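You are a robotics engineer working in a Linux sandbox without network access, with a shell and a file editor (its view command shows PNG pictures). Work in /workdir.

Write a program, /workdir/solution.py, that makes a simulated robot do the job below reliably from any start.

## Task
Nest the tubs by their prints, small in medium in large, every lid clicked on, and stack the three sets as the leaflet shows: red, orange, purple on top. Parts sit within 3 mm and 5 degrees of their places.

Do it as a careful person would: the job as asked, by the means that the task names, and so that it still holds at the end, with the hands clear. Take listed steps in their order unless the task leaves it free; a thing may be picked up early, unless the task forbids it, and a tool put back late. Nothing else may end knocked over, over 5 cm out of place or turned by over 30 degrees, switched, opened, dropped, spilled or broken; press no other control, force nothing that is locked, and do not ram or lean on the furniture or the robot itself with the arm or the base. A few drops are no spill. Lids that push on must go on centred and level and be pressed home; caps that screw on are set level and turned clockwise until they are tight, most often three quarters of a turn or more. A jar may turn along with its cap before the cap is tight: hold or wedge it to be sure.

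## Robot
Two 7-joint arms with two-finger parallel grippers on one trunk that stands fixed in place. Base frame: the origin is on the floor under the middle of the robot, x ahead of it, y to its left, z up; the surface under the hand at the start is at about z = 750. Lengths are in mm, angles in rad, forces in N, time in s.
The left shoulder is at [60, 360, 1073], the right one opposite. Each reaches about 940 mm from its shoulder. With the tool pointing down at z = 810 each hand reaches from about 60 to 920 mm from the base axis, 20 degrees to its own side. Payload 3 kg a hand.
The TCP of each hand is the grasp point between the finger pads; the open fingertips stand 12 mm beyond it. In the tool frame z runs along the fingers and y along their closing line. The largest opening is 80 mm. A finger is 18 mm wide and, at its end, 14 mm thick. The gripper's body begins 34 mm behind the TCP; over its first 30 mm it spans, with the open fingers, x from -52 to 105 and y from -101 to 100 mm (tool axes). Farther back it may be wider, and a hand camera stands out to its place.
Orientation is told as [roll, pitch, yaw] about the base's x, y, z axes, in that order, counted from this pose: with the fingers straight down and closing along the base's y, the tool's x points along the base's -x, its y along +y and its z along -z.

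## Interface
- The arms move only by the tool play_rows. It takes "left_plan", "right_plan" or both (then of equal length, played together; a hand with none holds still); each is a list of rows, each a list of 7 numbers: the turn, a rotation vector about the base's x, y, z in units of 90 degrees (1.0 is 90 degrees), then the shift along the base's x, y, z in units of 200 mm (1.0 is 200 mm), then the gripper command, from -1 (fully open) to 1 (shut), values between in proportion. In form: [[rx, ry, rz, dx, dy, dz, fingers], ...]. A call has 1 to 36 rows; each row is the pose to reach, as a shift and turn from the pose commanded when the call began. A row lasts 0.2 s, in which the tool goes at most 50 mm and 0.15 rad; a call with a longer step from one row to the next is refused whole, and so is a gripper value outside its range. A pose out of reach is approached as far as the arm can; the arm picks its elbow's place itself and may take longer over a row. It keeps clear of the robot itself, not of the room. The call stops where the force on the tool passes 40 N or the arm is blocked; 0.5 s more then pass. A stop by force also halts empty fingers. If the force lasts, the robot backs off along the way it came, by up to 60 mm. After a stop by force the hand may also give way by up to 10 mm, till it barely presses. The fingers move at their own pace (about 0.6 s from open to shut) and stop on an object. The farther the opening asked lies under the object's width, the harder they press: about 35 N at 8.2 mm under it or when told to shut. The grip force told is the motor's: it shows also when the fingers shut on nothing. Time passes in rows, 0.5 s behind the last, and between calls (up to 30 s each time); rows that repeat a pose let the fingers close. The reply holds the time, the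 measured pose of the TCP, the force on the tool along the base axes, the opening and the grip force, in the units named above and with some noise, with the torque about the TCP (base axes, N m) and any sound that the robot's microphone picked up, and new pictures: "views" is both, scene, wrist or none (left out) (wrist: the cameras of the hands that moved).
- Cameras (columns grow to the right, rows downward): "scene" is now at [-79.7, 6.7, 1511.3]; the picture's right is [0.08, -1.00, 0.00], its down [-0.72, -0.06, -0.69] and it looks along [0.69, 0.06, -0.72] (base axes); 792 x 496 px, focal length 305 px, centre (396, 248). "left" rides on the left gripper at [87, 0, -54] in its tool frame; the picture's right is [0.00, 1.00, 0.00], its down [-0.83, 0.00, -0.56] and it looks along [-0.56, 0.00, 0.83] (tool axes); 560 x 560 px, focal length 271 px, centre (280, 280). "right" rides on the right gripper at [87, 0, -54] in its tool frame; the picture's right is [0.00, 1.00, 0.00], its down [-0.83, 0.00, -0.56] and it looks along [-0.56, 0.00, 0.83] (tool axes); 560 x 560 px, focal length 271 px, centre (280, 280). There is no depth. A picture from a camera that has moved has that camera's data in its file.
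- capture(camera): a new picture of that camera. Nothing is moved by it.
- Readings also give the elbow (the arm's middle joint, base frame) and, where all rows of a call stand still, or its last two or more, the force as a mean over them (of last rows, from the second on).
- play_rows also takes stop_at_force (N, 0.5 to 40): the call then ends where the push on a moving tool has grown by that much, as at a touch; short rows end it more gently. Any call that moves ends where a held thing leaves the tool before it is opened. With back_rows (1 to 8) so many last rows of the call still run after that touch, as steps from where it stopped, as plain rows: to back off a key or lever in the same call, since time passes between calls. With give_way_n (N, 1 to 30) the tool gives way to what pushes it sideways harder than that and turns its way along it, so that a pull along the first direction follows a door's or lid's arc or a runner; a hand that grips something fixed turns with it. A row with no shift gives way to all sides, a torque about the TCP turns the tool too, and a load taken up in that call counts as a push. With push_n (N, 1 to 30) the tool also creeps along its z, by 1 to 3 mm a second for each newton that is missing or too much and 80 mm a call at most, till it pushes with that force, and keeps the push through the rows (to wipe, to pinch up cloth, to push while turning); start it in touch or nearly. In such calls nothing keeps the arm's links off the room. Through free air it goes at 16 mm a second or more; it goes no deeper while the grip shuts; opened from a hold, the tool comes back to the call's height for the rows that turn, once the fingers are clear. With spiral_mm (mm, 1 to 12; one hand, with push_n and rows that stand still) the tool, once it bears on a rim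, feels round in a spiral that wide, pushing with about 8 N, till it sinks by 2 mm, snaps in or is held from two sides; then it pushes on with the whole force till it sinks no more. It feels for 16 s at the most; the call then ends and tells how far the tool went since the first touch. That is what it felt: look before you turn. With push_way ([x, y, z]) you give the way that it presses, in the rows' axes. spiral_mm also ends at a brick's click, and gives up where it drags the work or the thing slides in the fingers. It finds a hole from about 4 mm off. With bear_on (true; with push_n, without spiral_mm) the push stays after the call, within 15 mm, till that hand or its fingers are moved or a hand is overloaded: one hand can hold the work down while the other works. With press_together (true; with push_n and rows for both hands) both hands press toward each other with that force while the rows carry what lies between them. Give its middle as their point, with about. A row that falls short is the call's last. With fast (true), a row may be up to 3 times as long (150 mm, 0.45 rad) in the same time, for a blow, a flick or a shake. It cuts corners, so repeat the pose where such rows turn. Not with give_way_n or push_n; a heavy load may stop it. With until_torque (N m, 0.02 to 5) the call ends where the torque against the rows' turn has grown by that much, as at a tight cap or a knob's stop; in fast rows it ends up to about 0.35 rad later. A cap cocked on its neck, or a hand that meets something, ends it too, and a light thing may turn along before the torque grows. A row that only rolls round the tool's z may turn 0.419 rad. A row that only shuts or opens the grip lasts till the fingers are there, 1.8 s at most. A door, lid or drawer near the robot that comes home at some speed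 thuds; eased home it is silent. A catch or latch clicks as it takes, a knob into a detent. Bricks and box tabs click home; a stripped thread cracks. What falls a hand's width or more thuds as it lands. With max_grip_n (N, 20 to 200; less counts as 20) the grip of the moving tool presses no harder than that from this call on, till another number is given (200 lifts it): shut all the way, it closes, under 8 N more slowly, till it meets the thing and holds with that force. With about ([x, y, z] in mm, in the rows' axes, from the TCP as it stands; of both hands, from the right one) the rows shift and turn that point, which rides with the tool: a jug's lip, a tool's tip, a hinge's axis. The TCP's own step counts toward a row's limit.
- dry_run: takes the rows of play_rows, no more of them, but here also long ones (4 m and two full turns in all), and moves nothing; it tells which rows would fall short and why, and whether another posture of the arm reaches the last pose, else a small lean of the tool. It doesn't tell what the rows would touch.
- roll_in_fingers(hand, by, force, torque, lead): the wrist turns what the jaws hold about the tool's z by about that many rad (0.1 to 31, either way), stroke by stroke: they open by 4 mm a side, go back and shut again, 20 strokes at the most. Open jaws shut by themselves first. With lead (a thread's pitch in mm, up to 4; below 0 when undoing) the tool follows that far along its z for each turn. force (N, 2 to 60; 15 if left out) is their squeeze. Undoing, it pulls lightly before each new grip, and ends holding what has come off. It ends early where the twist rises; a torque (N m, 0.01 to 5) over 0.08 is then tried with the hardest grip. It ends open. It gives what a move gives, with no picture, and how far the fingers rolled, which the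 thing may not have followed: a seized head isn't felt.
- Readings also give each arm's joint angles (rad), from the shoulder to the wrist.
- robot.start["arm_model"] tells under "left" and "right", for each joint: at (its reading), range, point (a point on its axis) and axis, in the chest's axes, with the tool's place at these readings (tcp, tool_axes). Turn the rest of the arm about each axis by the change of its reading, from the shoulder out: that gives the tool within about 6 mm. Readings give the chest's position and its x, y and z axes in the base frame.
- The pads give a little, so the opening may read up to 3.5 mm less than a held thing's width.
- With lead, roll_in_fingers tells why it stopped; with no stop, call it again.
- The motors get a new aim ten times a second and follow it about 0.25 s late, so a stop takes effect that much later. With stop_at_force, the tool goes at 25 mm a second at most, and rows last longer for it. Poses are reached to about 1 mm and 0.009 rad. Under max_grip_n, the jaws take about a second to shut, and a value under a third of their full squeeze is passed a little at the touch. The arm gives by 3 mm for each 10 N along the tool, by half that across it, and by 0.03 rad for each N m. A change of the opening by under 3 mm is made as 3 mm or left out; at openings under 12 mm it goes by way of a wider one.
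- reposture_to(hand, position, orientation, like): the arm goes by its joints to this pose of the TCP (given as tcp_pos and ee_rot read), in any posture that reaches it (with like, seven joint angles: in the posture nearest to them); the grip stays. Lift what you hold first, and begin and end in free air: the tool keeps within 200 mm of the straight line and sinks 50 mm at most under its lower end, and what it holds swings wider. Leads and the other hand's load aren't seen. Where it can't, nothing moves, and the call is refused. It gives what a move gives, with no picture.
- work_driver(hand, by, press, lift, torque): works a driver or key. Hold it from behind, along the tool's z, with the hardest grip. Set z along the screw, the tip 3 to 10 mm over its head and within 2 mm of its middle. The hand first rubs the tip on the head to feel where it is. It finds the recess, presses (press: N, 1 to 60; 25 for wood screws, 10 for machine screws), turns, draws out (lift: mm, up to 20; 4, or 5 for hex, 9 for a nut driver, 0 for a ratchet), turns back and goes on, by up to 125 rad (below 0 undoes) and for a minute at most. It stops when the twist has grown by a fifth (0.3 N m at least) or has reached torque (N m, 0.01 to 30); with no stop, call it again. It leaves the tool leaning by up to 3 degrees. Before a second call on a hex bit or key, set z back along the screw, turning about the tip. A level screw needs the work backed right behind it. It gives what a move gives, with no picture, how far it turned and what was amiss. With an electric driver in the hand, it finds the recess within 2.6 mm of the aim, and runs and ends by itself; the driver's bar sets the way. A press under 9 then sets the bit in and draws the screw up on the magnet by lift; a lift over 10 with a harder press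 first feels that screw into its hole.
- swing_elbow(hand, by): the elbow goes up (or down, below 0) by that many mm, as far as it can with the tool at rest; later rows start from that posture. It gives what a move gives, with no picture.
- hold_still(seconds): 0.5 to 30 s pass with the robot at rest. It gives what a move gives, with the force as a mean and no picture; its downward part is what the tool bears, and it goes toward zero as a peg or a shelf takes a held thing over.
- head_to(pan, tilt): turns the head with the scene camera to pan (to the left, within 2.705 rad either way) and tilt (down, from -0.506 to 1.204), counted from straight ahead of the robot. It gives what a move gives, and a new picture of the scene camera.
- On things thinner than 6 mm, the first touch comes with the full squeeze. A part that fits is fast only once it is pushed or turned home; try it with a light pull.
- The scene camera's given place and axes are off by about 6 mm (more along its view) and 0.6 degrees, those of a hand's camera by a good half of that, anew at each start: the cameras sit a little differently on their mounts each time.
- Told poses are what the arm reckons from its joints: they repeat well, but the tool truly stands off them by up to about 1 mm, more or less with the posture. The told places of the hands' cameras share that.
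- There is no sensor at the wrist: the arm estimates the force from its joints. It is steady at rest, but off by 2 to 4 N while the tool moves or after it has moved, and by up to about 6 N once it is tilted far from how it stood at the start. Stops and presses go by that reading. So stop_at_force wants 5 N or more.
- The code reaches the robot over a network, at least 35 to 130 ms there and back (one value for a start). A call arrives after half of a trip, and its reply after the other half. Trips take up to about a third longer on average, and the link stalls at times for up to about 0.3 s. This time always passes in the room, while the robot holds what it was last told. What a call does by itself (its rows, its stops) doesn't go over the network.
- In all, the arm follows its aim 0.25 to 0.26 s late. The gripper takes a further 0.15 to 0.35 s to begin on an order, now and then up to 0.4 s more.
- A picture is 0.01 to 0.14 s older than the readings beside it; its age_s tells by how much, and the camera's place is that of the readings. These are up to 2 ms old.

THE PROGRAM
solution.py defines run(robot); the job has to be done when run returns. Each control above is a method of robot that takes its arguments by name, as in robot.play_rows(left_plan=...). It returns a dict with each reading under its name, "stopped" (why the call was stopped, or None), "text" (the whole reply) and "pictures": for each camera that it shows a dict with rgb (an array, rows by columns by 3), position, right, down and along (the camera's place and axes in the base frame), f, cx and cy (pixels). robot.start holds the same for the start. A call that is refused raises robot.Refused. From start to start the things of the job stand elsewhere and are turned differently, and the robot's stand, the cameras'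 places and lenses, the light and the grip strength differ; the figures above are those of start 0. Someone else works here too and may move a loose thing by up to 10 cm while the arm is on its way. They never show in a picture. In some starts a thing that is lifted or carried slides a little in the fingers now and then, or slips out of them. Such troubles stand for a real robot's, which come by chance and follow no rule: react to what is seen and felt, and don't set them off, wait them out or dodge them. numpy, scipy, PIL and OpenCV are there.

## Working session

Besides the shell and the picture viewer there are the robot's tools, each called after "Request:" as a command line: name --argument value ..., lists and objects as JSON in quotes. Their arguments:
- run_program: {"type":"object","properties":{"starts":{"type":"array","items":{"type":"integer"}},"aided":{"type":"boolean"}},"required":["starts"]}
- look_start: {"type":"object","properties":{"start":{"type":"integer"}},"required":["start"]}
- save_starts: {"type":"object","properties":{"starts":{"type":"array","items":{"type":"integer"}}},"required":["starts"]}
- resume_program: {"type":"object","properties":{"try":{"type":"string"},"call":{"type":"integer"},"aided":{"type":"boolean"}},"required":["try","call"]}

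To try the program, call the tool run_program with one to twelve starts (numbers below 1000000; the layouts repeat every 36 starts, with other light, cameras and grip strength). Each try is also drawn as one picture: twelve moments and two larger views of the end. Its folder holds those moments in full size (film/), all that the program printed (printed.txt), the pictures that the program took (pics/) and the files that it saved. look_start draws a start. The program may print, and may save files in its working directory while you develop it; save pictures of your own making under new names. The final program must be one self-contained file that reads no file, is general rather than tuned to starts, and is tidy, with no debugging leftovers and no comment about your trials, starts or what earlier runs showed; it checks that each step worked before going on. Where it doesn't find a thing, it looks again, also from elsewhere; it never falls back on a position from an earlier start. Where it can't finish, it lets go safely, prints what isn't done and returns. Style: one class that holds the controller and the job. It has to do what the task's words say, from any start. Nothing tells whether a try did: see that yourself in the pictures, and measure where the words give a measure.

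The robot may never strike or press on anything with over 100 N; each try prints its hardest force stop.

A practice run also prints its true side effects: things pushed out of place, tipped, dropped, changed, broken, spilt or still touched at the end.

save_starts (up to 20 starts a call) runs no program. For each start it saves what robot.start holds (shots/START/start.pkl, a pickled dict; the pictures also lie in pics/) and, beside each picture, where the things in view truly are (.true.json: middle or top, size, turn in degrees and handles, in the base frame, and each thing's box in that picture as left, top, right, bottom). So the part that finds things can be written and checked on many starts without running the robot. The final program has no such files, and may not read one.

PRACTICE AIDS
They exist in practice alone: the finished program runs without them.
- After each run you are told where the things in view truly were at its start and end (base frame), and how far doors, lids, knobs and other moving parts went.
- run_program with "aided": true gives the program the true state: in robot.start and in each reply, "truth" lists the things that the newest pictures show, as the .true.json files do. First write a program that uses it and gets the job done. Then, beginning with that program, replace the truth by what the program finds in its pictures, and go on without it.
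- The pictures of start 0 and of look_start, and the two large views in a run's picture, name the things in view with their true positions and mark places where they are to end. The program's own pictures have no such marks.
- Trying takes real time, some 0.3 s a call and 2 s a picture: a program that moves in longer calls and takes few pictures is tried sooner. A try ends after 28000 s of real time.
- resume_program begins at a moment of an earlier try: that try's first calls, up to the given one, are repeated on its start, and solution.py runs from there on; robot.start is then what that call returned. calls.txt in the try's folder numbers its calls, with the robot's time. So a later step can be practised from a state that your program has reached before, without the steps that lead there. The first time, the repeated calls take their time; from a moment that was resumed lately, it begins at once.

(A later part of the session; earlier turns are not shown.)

```bash
cd /workdir && ls && cat dev/vision.py
```

```text
allt.pkl
dev
mont.py
pics
runs
shots
solution.py
start0
t1.py
t2.py
t3.py
tab.py
"""Nest three sets of tubs, click their lids on and stack the sets."""
import itertools
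from types import SimpleNamespace

import cv2
import numpy as np
from scipy import ndimage, signal
from scipy.spatial.transform import Rotation

SIZES = ("large", "medium", "small")
COLOURS = ("red", "orange", "purple")
HUES = {"red": (-25, 8), "orange": (14, 45), "purple": (-105, -55)}   # degrees

TABLE = 750.0
TRAY = 5.0                  # a tray's floor above the table
TUB_HEIGHT = {"large": 68.0, "medium": 56.0, "small": 44.0}
TUB_RADIUS = {"large": 57.5, "medium": 47.9, "small": 36.3}
LID_RADIUS = {"large": 60.5, "medium": 50.8, "small": 39.1}
LID_HEIGHT = 9.5
LIP = np.array([0.5, 1.5])  # the middle of a tub's rolled rim, inward and downward from its top edge

ANGLES = np.linspace(0, 2 * np.pi, 72, endpoint=False)
UP = np.array([0.0, 0.0, 1.0])


def unit(v):
    return v / np.linalg.norm(v, axis=-1, keepdims=True)


def spokes(angles=ANGLES):
    return np.stack([np.cos(angles), np.sin(angles), np.zeros_like(angles)], -1)


def make_view(picture, mount, tcp, turn, opening):
    """A hand camera's picture, with its pose corrected by `mount` and the hand masked out."""
    told = np.array([picture["right"], picture["down"], picture["along"]], float)
    rgb = cv2.GaussianBlur(np.asarray(picture["rgb"], np.float32), (0, 0), 0.6)
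    rgb *= 100.0 / np.median(rgb.reshape(-1, 3), axis=0).clip(1)
    view = SimpleNamespace(
        rgb=rgb, grey=np.log(rgb.mean(2) + 10), told=told, f=picture["f"],
        middle=np.array([picture["cx"], picture["cy"]]) - 0.5,
        axes=Rotation.from_rotvec(mount[:3]).as_matrix() @ told,
        position=np.array(picture["position"]) + told.T @ mount[3:],
        free=np.ones(rgb.shape[:2], np.float32))
    for side in (-1, 1):
        finger = [(x, side * (opening / 2 + y), z) for x in (-13, 13)
                  for y, z in ((-5, -16), (18, -16), (-5, 10), (44, 36), (5, 36))]
        hide(view, tcp + turn.apply(finger))
    body = [(x, y, z) for x in (-30, 36) for y in (-110, 110) for z in (30, 50)]
    hide(view, tcp + turn.apply(body))
    return view


def project(view, points):
    local = (points - view.position) @ view.axes.T
    return view.middle + view.f * local[..., :2] / np.maximum(local[..., 2:], 1.0)


def outline(view, points):
    """Mask of the pixels that the convex hull of the points covers."""
    mask = np.zeros(view.grey.shape, np.uint8)
    pixels = project(view, points.reshape(-1, 3)).clip(-5000, 5000).round().astype(np.int32)
    cv2.fillConvexPoly(mask, cv2.convexHull(pixels), 1)
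    return mask > 0


def hide(view, points):
    view.free[outline(view, points)] = 0


def sample(view, image, points):
    pixels = project(view, points).astype(np.float32)
    shape = pixels.shape[:-1]
    pixels = pixels.reshape(shape[0], -1, 2)
    values = cv2.remap(image, pixels[..., 0], pixels[..., 1], cv2.INTER_LINEAR,
                       borderMode=cv2.BORDER_CONSTANT, borderValue=0)
    return values.reshape(shape + image.shape[2:])


def hue_and_saturation(view):
    hsv = cv2.cvtColor(cv2.GaussianBlur(view.rgb, (0, 0), 0.8), cv2.COLOR_RGB2HSV)
    return (hsv[..., 0] + 180) % 360 - 180, hsv[..., 1]


def colour_mask(view, colour, saturation=0.3):
    hue, strength = hue_and_saturation(view)
    low, high = HUES[colour]
    return (hue > low) & (hue < high) & (strength > saturation)


def tint(view, colour):
    """How strongly each pixel leans to a lid's colour, whatever its brightness."""
    weights = {"red": (1, -1, 0), "orange": (1, 0, -1), "purple": (0.4, -1, 0.6)}[colour]
    return (view.rgb @ np.array(weights, np.float32)) / (view.rgb.max(2) + 10)


def edge_points(view, part, foot, angles):
    """Points on a tub's rim or a lid's outline, and the way across that line as seen."""
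    out = spokes(angles)
    if part.kind == "tub":
        points = foot + out * (TUB_RADIUS[part.size] - LIP[0]) + UP * (TUB_HEIGHT[part.size] - LIP[1])
    else:
        points = foot + out * LID_RADIUS[part.size]
        facing = ((view.position - points) * out).sum(-1, keepdims=True) > 0
        points = points + UP * np.where(facing, 0.5, LID_HEIGHT - 1.5)
    across = unit(np.cross(points - view.position, np.cross(UP, out)))
    return points, across * np.sign((across * out).sum(-1, keepdims=True))


def edge_response(view, part, foot, offsets):
    """Evidence for the part's edge at each angle and at each offset across it."""
    step = offsets[1] - offsets[0]
    fine = ANGLES[:, None] + np.linspace(-0.4, 0.4, 5) * ANGLES[1]
    points, across = edge_points(view, part, foot, fine)
    strips = points[:, :, None] + across[:, :, None] * offsets[:, None]
    seen = sample(view, view.free, strips).min(1) > 0.99
    seen = ndimage.minimum_filter1d(seen, int(6 / step) | 1, axis=1)
    if part.kind == "tub":
        profile = ndimage.gaussian_filter1d(sample(view, view.grey, strips).mean(1), 0.6 / step, axis=1)
        gap = int(round(2.5 / step))
        inner = profile - np.roll(profile, gap, 1)
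        outer = profile - np.roll(profile, -gap, 1)
        response = np.minimum((inner + outer) / 2, 2 * np.minimum(inner, outer)) / 0.03
    else:
        profile = sample(view, tint(view, part.colour), strips).mean(1)
        response = -ndimage.gaussian_filter1d(profile, 0.6 / step, axis=1, order=1) / step / 0.04
    return response * seen, seen, across[:, 2]


def fit_part(view, part, foot, reach=6.0, depth=4.0):
    """Fit an upright part near `foot`, the middle of its underside. Returns the fitted foot
    and the share of the visible edge that supports it."""
    foot, step = np.array(foot, float), 0.25
    offsets = np.arange(-(1.5 * reach + 0.5 * depth + 6), 1.5 * reach + 0.5 * depth + 6, step)
    response, seen, across = edge_response(view, part, foot, offsets)
    ray = foot + UP * part_height(part) - view.position
    lateral = np.arange(-reach, reach + 0.1, 1.0)
    shifts = np.array([np.array([x, y, 0]) + ray / ray[2] * z for x in lateral for y in lateral
                       for z in np.linspace(-depth, depth, 2 * int(depth / 2) + 1)])
    columns = np.round((shifts @ across.T - offsets[0]) / step).astype(int).clip(0, len(offsets) - 1)
    rows = np.arange(len(ANGLES))
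    foot += shifts[np.argmax(np.tanh(response / 2).clip(0)[rows, columns].sum(1))]

    offsets = np.arange(-7, 7.01, step)
    support = 0.0
    for window in (2.5, 1.5, 1.5):
        response, seen, across = edge_response(view, part, foot, offsets)
        visible = seen[:, len(offsets) // 2]
        best = np.argmax(np.where(np.abs(offsets) <= window, response, -9), 1)
        before, peak, after = (response[rows, best + k] for k in (-1, 0, 1))
        found = visible & (peak > 0.6) & (peak >= before) & (peak >= after)
        if found.sum() < 15:
            return SimpleNamespace(foot=foot, support=0.0)
        miss = offsets[best] + step * 0.5 * (after - before) / np.maximum(2 * peak - before - after, 1e-6)
        shift = np.zeros(3)
        for _ in range(8):
            error = miss - across @ shift
            weight = found * np.minimum(peak, 2) / (1 + (error / 0.35) ** 2)
            normal = across.T @ (across * weight[:, None]) + 0.02 * np.eye(3)
            shift = np.linalg.solve(normal, across.T @ (weight * miss))
        foot += shift
        support = (found & (np.abs(error) < 0.7)).sum() / max(visible.sum(), 0.6 * len(ANGLES))
    return SimpleNamespace(foot=foot, support=support, rms=np.sqrt((weight*error**2).sum()/weight.sum()), err=np.where(found,error,np.nan))


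def part_height(part):
    return TUB_HEIGHT[part.size] if part.kind == "tub" else LID_HEIGHT


def part_radius(part):
    return (TUB_RADIUS if part.kind == "tub" else LID_RADIUS)[part.size]


def hull_points(part, foot, margin=0.0):
    ring = spokes(ANGLES[::3]) * (part_radius(part) + margin)
    taper = 0.88 if part.kind == "tub" else 1.0
    return np.concatenate([foot + ring * taper - UP * margin, foot + ring + UP * (part_height(part) + margin)])


def at_level(view, part, foot, level):
    """Slide a fitted foot along its line of sight to a known height."""
    ray = foot + UP * (part_height(part) - 1.5) - view.position
    return foot + ray / ray[2] * (level - foot[2])


def ground_grid(view, z):
    """A 1 mm grid on the plane z, round the spot that the camera looks down at."""
    drop = view.position[2] - z
    ahead = view.axes[2] * [1, 1, 0]
    middle = view.position + ahead * 0.8 * drop
    span = np.arange(-int(drop), int(drop) + 1.0)
    x, y = np.meshgrid(middle[0] + span, middle[1] + span, indexing="ij")
    return np.stack([x, y, np.full_like(x, z)], -1)


def spot_lids(view):
    grid = ground_grid(view, TABLE + TRAY + 2)
    for colour in COLOURS:
        mask = ndimage.binary_fill_holes(sample(view, colour_mask(view, colour) * view.free, grid) > 0.5)
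        inside = cv2.distanceTransform(np.pad(mask, 1).astype(np.uint8), cv2.DIST_L2, 5)[1:-1, 1:-1]
        while inside.max() > 30:
            peak = np.unravel_index(np.argmax(inside), inside.shape)
            size = min(SIZES, key=lambda s: abs(LID_RADIUS[s] - inside[peak]))
            cv2.circle(inside, (int(peak[1]), int(peak[0])), int(inside[peak] + 20), 0, -1)
            yield SimpleNamespace(kind="lid", size=size, colour=colour), grid[peak]


def spot_tubs(view):
    plain = view.free * (cv2.dilate((hue_and_saturation(view)[1] > 0.3).astype(np.uint8), np.ones((7, 7))) == 0)
    for size in SIZES:
        grid = ground_grid(view, TABLE + TRAY / 2 + TUB_HEIGHT[size] - LIP[1])
        flat = cv2.GaussianBlur(sample(view, view.grey, grid), (0, 0), 1.3)
        valid = cv2.erode((sample(view, plain, grid) > 0.99).astype(np.float32), np.ones((7, 7)))
        xx, yy, xy = (cv2.Sobel(flat, cv2.CV_32F, *order) / 4 for order in ((0, 2), (2, 0), (1, 1)))
        ridges = -(xx - yy + 2j * xy)
        ridges *= valid / (np.abs(ridges) + 0.01)
        radius = TUB_RADIUS[size] - LIP[0]
        span = np.arange(-int(radius) - 4, int(radius) + 5)
        around = span[:, None] + 1j * span[None, :]
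        ring = np.exp(-0.5 * (np.abs(around) - radius) ** 2)
        score = signal.fftconvolve(ridges, ring * np.exp(-2j * np.angle(around)), "same").real / ring.sum()
        score = score.astype(np.float32)
        for _ in range(5):
            peak = np.unravel_index(np.argmax(score), score.shape)
            if score[peak] < 0.07:
                break
            sc=score[peak]
            cv2.circle(score, (int(peak[1]), int(peak[0])), 25, 0, -1)
            yield SimpleNamespace(kind="tub", size=size, colour=None, sc=sc), grid[peak]


def print_votes(view, tub, others):
    """Count the coloured pixels of a tub's print, for each set."""
    region = outline(view, hull_points(tub, tub.foot)) & (view.free > 0)
    for other in others:
        region &= ~outline(view, hull_points(other, other.foot, 4.0))
    hue, saturation = hue_and_saturation(view)
    region &= saturation > 0.17
    orange, purple = ((region & (hue > HUES[c][0]) & (hue < HUES[c][1])).sum() for c in COLOURS[1:])
    return np.array([region.sum() - orange - purple, orange, purple], float)


def sight_parts(view):
    """All parts that stand upright on the table or a tray in this view."""
    found = []
    for part, place in itertools.chain(spot_lids(view), spot_tubs(view)):
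        fit = fit_part(view, part, [place[0], place[1], TABLE + TRAY / 2], reach=5, depth=8)
        if fit.support > 0.6 and abs(fit.foot[2] - TABLE - TRAY / 2) < 16:
            part.foot = at_level(view, part, fit.foot, TABLE + TRAY / 2)
            part.support = fit.support; part.z=fit.foot[2]
            if all(gap(part, other) > -8 for other in found):
                found.append(part)
    for part in found:
        if part.kind == "tub":
            part.votes = print_votes(view, part, [other for other in found if other is not part])
    return found


def gap(a, b):
    """Free space between two parts, seen from above."""
    return np.linalg.norm(a.foot[:2] - b.foot[:2]) - part_radius(a) - part_radius(b)
```

```bash
cd /workdir && cat dev/base.py dev/exp1.py dev/exp2.py
```

```text
import numpy as np, cv2, pickle
from scipy.spatial.transform import Rotation as Rot
R0=np.diag([-1.,1,-1])
def rot(yaw=0,pitch=0,roll=0):
    return Rot.from_euler('xyz',[roll,pitch,yaw],degrees=True)
class B:
    def __init__(s,robot):
        s.r=robot; s.o=robot.start; s.g={h:1-2*min(80,s.o[h+'_grip_width'])/80 for h in('left','right')}; s.n=0
        s.cmd={h:s.pose(h) for h in('left','right')}
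    def pose(s,h):
        return np.array(s.o[h+'_tcp_pos'],float),Rot.from_euler('xyz',s.o[h+'_ee_rot'])
    def call(s,name,**k):
        s.o=getattr(s.r,name)(**k); return s.o
    def move(s,h,p=None,R=None,w=None,step=40,views=None,hold=0,quiet=False,**k):
        p0,Q0=s.cmd[h]
        p=p0 if p is None else np.array(p,float); R=Q0 if R is None else R
        if w is not None: s.g[h]=1-2*w/80
        rv=(R*Q0.inv()).as_rotvec(); d=p-p0
        n=max(1,int(np.ceil(max(np.linalg.norm(d)/step,np.linalg.norm(rv)/0.13))))
        parts=int(np.ceil((n+hold)/36))
        m=int(np.ceil(n/parts))
        for q in range(parts):
            rows=[list(rv/parts*(i+1)/m/(np.pi/2))+list(d/parts*(i+1)/m/200)+[s.g[h]] for i in range(m)]
            if q==parts-1: rows+=[rows[-1]]*hold
            kk=dict(k)
            if views and q==parts-1: kk['views']=views
            o=s.call('play_rows',**{h+'_plan':rows},**kk)
            if o['stopped']: break
        s.cmd[h]=(p,R)
        pm,Rm=s.pose(h)
        if o['stopped'] or 'push_n' in k or 'give_way_n' in k or np.linalg.norm(pm-p)>5: s.cmd[h]=(pm,Rm)
        if not quiet: s.show(h,p)
        return o
    def show(s,h,p=None):
        o=s.o
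        extra=[l for l in o['text'].split('\n') if not l.startswith(('left_','right_','time','chest','head','pictures','left joints','right joints'))]
        print(h,'to',None if p is None else np.round(p,1),'at',o[h+'_tcp_pos'],o[h+'_ee_rot'],'F',o[h+'_contact_force'],'T',o[h+'_torque'],'w',o[h+'_grip_width'],o[h+'_grip_force'],'|',(o['stopped'] or '')[:90],[e for e in extra if not e.startswith(('stopped','stops so'))])
    def cap(s,c,name=None):
        o=s.r.capture(camera=c); P=o['pictures'][c]
        if 'truth' in o: s.truth=o['truth']
        if name:
            cv2.imwrite(name+'.png',P['rgb'][:,:,::-1])
        return P
    def tr(s,name,c='left'):
        for t in s.truth:
            if t['name']==name: print('   TRUE',name,t['centre'],t['yaw'],t['tilt'],t['foot_top_z']); return t
        print('   TRUE',name,'not seen')
    def probe(s,h,x,y,z0,z1,f=6):
        s.move(h,[x,y,z0],quiet=True)
        o=s.move(h,[x,y,z1],step=1.5,stop_at_force=f)
        o=s.call('hold_still',seconds=0.5); s.show(h)
        s.move(h,[x,y,z0],quiet=True)
    def exact(s,h,p,R=None,tol=0.3,n=4):
        p=np.array(p,float)
        s.move(h,p,R,quiet=True)
        for i in range(n):
            e=p-s.pose(h)[0]
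            if np.linalg.norm(e[:2])<tol: break
            s.move(h,s.cmd[h][0]+e*0.7,quiet=True)
        print('  exact',i,np.round(e,1))
    def where(s,h,name):
        s.cap(h); return s.tr(name)
HT={'large':68,'medium':56,'small':44}
TW={'large':77.5,'medium':57.4,'small':33.9}
LW={'large':74.4,'medium':54.3,'small':30.3}
def up(b,h,z):
    p=b.cmd[h][0]; b.move(h,[p[0],p[1],z],quiet=True)
def pick(b,h,name,xy,foot,safe=930):
    size=name.split()[0]; lid='lid' in name
    w=(LW if lid else TW)[size]
    z=foot+17.8 if lid else foot+HT[size]-3
    b.move(h,[*xy,safe],rot(),w=w-14,quiet=True)
    b.exact(h,[*xy,z+25])
    b.move(h,[*xy,z],step=4,stop_at_force=8)
    b.move(h,w=w+1.6,hold=4)
    up(b,h,safe); b.where(h,name)
    return w
def put(b,h,name,xy,foot,w,press=0,safe=930,tag=None):
    size=name.split()[0]; lid='lid' in name
    z=foot+17.8 if lid else foot+HT[size]-3
    b.move(h,[*xy,safe],quiet=True)
    b.exact(h,[*xy,z+(25 if lid else HT[size]+20)])
    b.move(h,[*xy,z+8],step=5,stop_at_force=8)
    b.move(h,[*xy,z-6],step=1,stop_at_force=6); b.where(h,name)
    if press:
        for f in (8,12,16,20,25,30):
            b.move(h,hold=4,push_n=f); b.where(h,name)
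    b.move(h,w=w-10,hold=3)
    p=b.cmd[h][0]; b.move(h,p+[0,0,25],step=6,quiet=True)
    b.move(h,p+[25,0,70],quiet=True)
    b.cap(h,tag or name.replace(' ','_')); b.tr(name)
    up(b,h,safe)
def fetch(b,h,c,S):
    sh=np.array([60,-360.]); u=np.array(c)-sh; u/=np.linalg.norm(u); a=np.degrees(np.arctan2(u[1],u[0]))
    def R(t): return rot(a)*rot(0,-t)*rot(-90)
    g=np.array([*(np.array(c)-u*54),812]); ax=R(20).apply([0,0,-1])
    b.move(h,g-ax*120,R(20),w=30)
    b.move(h,g-ax*30)
    b.move(h,g,step=4,stop_at_force=8); b.cap(h,'f0')
    b.move(h,w=0,hold=6,max_grip_n=20); b.cap(h,'f1'); b.tr('large printed tub')
    b.move(h,g-ax*90,step=15); b.cap(h,'f2'); b.tr('large printed tub')
    q=np.array([*(np.array(S)-u*54),900])
    b.move(h,q,R(5));  b.cap(h,'f3'); b.tr('large printed tub')
    b.move(h,q-[0,0,75],step=15)
    b.move(h,q-[0,0,95],step=1.5,stop_at_force=6); b.cap(h,'f4'); b.tr('large printed tub')
    b.move(h,w=25,hold=3)
    up(b,h,900); b.move(h,[S[0]+30,S[1],900],rot()); b.cap(h,'f5'); return b.tr('large printed tub')
def run(robot):
    b=B(robot)
    b.move('left',[450,400,1000],quiet=True)
    t=fetch(b,'right',(855,-15),(420,40)); S=t['centre'][:2]
    b.move('right',[450,-350,1000],quiet=True)
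    h='left'
    w=pick(b,h,'medium printed tub',(696,132),750); put(b,h,'medium printed tub',S,752,w)
    w=pick(b,h,'small printed tub',(556,219),750); put(b,h,'small printed tub',S,754,w)
    w=pick(b,h,'small lid',(581,47),750); put(b,h,'small lid',S,754+44-7,w,1)
    w=pick(b,h,'medium lid',(617,-66),750); put(b,h,'medium lid',S,752+56-7,w,1)
    w=pick(b,h,'large lid',(694,266),750); put(b,h,'large lid',S,750+68-7,w,1)
    w=pick(b,h,'large orange print tub',(716,561),755,safe=950); put(b,h,'large orange print tub',S,816,w,safe=980)
def run(robot):
    b=B(robot); D={'truth':robot.start['truth'],'views':[]}
    def shot(h,tag):
        o={**b.o,**robot.capture(camera=h)}
        D['views'].append(dict(tag=tag,hand=h,pic=o['pictures'][h],pos=o[h+'_tcp_pos'],rot=o[h+'_ee_rot'],truth=o['truth'],q=o[h+'_joint angles']))
    T={t['name']:t['centre'] for t in D['truth']}
    b.move('right',[490,-430,1030],quiet=True)
    for x,y in((490,70),(720,70),(720,320),(720,570),(490,570),(490,320)):
        b.move('left',[x,y,1030],w=80,quiet=True); shot('left','survey')
    b.move('left',[450,420,1030],quiet=True)
    for x,y in((490,-430),(720,-430),(720,-180),(490,-180)):
        b.move('right',[x,y,1030],quiet=True); shot('right','survey')
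    c=np.array(T['large printed tub'][:2]); S=np.array([T['small lid'][0]-150,50.])
    h='right'
    sh=np.array([60,-360.]); u=c-sh; u/=np.linalg.norm(u); a=np.degrees(np.arctan2(u[1],u[0]))
    def R(t): return rot(a)*rot(0,-t)*rot(-90)
    g=np.array([*(c-u*54),812]); ax=R(20).apply([0,0,-1])
    b.move(h,[*(c-u*110),930],rot(a),quiet=True); shot(h,'far')
    b.move(h,g-ax*100,R(20),w=30,quiet=True); shot(h,'far')
    b.move(h,g-ax*30,quiet=True)
    b.move(h,g,step=4,stop_at_force=8)
    b.move(h,w=0,hold=6,max_grip_n=20)
    b.move(h,g-ax*100,step=15,quiet=True)
    q=np.array([*(S-u*50),906])
    b.move(h,q,R(7),quiet=True)
    b.move(h,q-[0,0,80],step=15,quiet=True)
    b.move(h,q-[0,0,100],step=1.5,stop_at_force=6)
    b.move(h,w=25,hold=3,quiet=True)
    b.move(h,q,quiet=True)
    for h in('right','left'):
        for yaw,dz,back,tilt in((-80,80,45,0),(-40,130,45,0),(0,80,45,0),(0,200,70,0),(0,60,0,0),(0,100,-20,20),(0,100,70,-20),(40,130,45,0),(80,80,45,0)):
            b.move(h,np.array([*S,818+dz])+rot(yaw).apply([back,0,0]),rot(yaw,tilt),w=80,quiet=True,hold=1); shot(h,'calib')
        b.move(h,[450,-400 if h=='right' else 400,1000],rot(),quiet=True)
    h='left'
    for n in('small lid','large lid','large orange lid','small printed tub','medium printed tub','medium orange print tub','small orange print tub'):
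        p=np.array(T[n],float); b.move(h,[p[0]+20,p[1],880],quiet=True,hold=1); shot(h,n)
    pickle.dump(D,open('data.pkl','wb'))
```

```bash
cd /workdir && cat t1.py t2.py t3.py mont.py; ls runs runs/010_start22 | head -60
```

```text
import pickle,sys,time
exec(open('dev/vision.py').read())
np.set_printoptions(precision=2,suppress=True,linewidth=200)
def mk(v,mount=np.zeros(6),w=80): return make_view(v['pic'],mount,np.array(v['pos']),Rotation.from_euler('xyz',v['rot']),w)
P=lambda k,s,c:SimpleNamespace(kind=k,size=s,colour=c)
def calib(views,feet,scale=False):
    A=[];b=[]
    for v,f in zip(views,feet):
        c=f+UP*66.5; l=v.told@(c-v.position)
        K=np.array([[0,-l[2],l[1]],[l[2],0,-l[0]],[-l[1],l[0],0]])
        a=np.hstack([v.told.T@K,v.told.T,-np.eye(3),(c-v.position)[:,None]*scale])
        r=unit(c-v.position); W=np.eye(3)-0.75*np.outer(r,r)
        A.append(W@a);b.append(-W@f)
    A=np.vstack(A);b=np.hstack(b); x=np.linalg.lstsq(A,b,rcond=None)[0]
    return x,(A@x-b).reshape(-1,3)
if __name__=='__main__':
  for s in (22,19,30):
    D=pickle.load(open(f'runs/010_start{s}/data.pkl','rb'))
    for h in('right','left'):
        V=[v for v in D['views'] if v['tag']=='calib' and v['hand']==h]
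        t=[t for t in V[2]['truth'] if t['name']=='large printed tub'][0]; f0=np.array([*t['centre'][:2],750.])
        views=[mk(v) for v in V]; t0=time.time()
        F=[fit_part(v,P('tub','large','red'),f0,10,12) for v in views]
        print(s,h,f0,time.time()-t0)
        x,r=calib(views,[f.foot for f in F])
        for f,e in zip(F,r): print('   ',f.foot-f0,round(f.support,2),round(f.rms,2),e)
        print('  rot',np.degrees(x[:3]),'t',x[3:6],'X',x[6:9]-f0,'scale',x[9])
from t1 import *
def pn(n):
    w=n.split(); return P(w[-1],w[0],'orange' if 'orange' in n else 'purple' if 'purple' in n or 'grape' in n else 'red')
def mounts(D):
    M={}
    for h in('right','left'):
        V=[v for v in D['views'] if v['tag']=='calib' and v['hand']==h]
        t=[t for t in V[2]['truth'] if t['name']=='large printed tub'][0]; f0=np.array([*t['centre'][:2],750.])
        views=[mk(v) for v in V]
        F=[fit_part(v,P('tub','large','red'),f0,10,12) for v in views]
        x,r=calib(views,[f.foot for f in F]); M[h]=np.r_[x[:3],x[3:6]]
    return M
if __name__=='__main__':
  for s in (22,19,30):
    D=pickle.load(open(f'runs/010_start{s}/data.pkl','rb')); M=mounts(D)
    for sg in (1,):
      for h in ('left',):
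        V=[v for v in D['views'] if v['tag']=='calib' and v['hand']==h]
        t=[t for t in V[2]['truth'] if t['name']=='large printed tub'][0]; f0=np.array([*t['centre'][:2],750.])
        print(np.array([fit_part(mk(v,M[h]),P('tub','large','red'),f0).foot-f0 for v in V]).T)
    for v in D['views']:
        if v['tag'] in('survey','calib','far'): continue
        t=[t for t in v['truth'] if t['name']==v['tag']][0]; f0=np.array([*t['centre'][:2],t['foot_top_z'][0]])
        f=fit_part(mk(v,M[v['hand']]),pn(v['tag']),f0+[3,-3,2]); print(s,v['tag'],f.foot-f0,round(f.support,2),round(f.rms,2))
from t2 import *
for s in (22,13,19,30):
    D=pickle.load(open(f'runs/010_start{s}/data.pkl','rb')); T={t['name']:t for t in D['truth']}
    for v in D['views']:
        for t in v['truth']: T.setdefault(t['name'],t)
    R={n:[] for n in T}; t0=time.time()
    for i,v in enumerate(D['views'][:10]):
        for p in sight_parts(mk(v)):
            n=min(T,key=lambda n:np.linalg.norm(p.foot[:2]-T[n]['centre'][:2])); d=np.linalg.norm(p.foot[:2]-T[n]['centre'][:2]); q=pn(n)
            txt=f"v{i} d{d:.0f} z{p.z-T[n]['foot_top_z'][0]:.0f} s{p.support:.2f}"+(f" c{p.sc:.2f} {p.votes.astype(int)}" if p.kind=='tub' else '')
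            if d>14 or q.size!=p.size or q.kind!=p.kind: print('  FALSE',p.kind,p.size,p.colour,p.foot,n,txt)
            else: R[n].append(txt)
    print(s,time.time()-t0)
    for n in R: print('  ',n,' | '.join(R[n]) if 'tub' in n else len(R[n]))
import cv2,numpy as np,sys,glob
d=sorted(glob.glob('runs/*'))[-1] if sys.argv[1]=='last' else sys.argv[1]
cols=int(sys.argv[2]); sc=float(sys.argv[3])
ims=[]
for n in sys.argv[4:]:
    im=cv2.imread(f'{d}/{n}.png')
    if im.shape[0]==560 and im.shape[1]==560: im=im[::-1,::-1]
    im=cv2.resize(im,(int(560*sc),int(560*sc)),interpolation=cv2.INTER_CUBIC if sc>1 else cv2.INTER_AREA)
    cv2.putText(im,n,(5,20),0,0.7,(0,255,255),2); ims.append(im)
while len(ims)%cols: ims.append(ims[0]*0)
cv2.imwrite('pics/a.png',np.vstack([np.hstack(ims[i:i+cols]) for i in range(0,len(ims),cols)]))
runs:
002_start1
004_start0
005_start0
006_start0
007_start0
008_start0
010_start13
010_start19
010_start22
010_start30

runs/010_start22:
calls.txt
data.pkl
film
film.png
pics
printed.txt
solution.py
```

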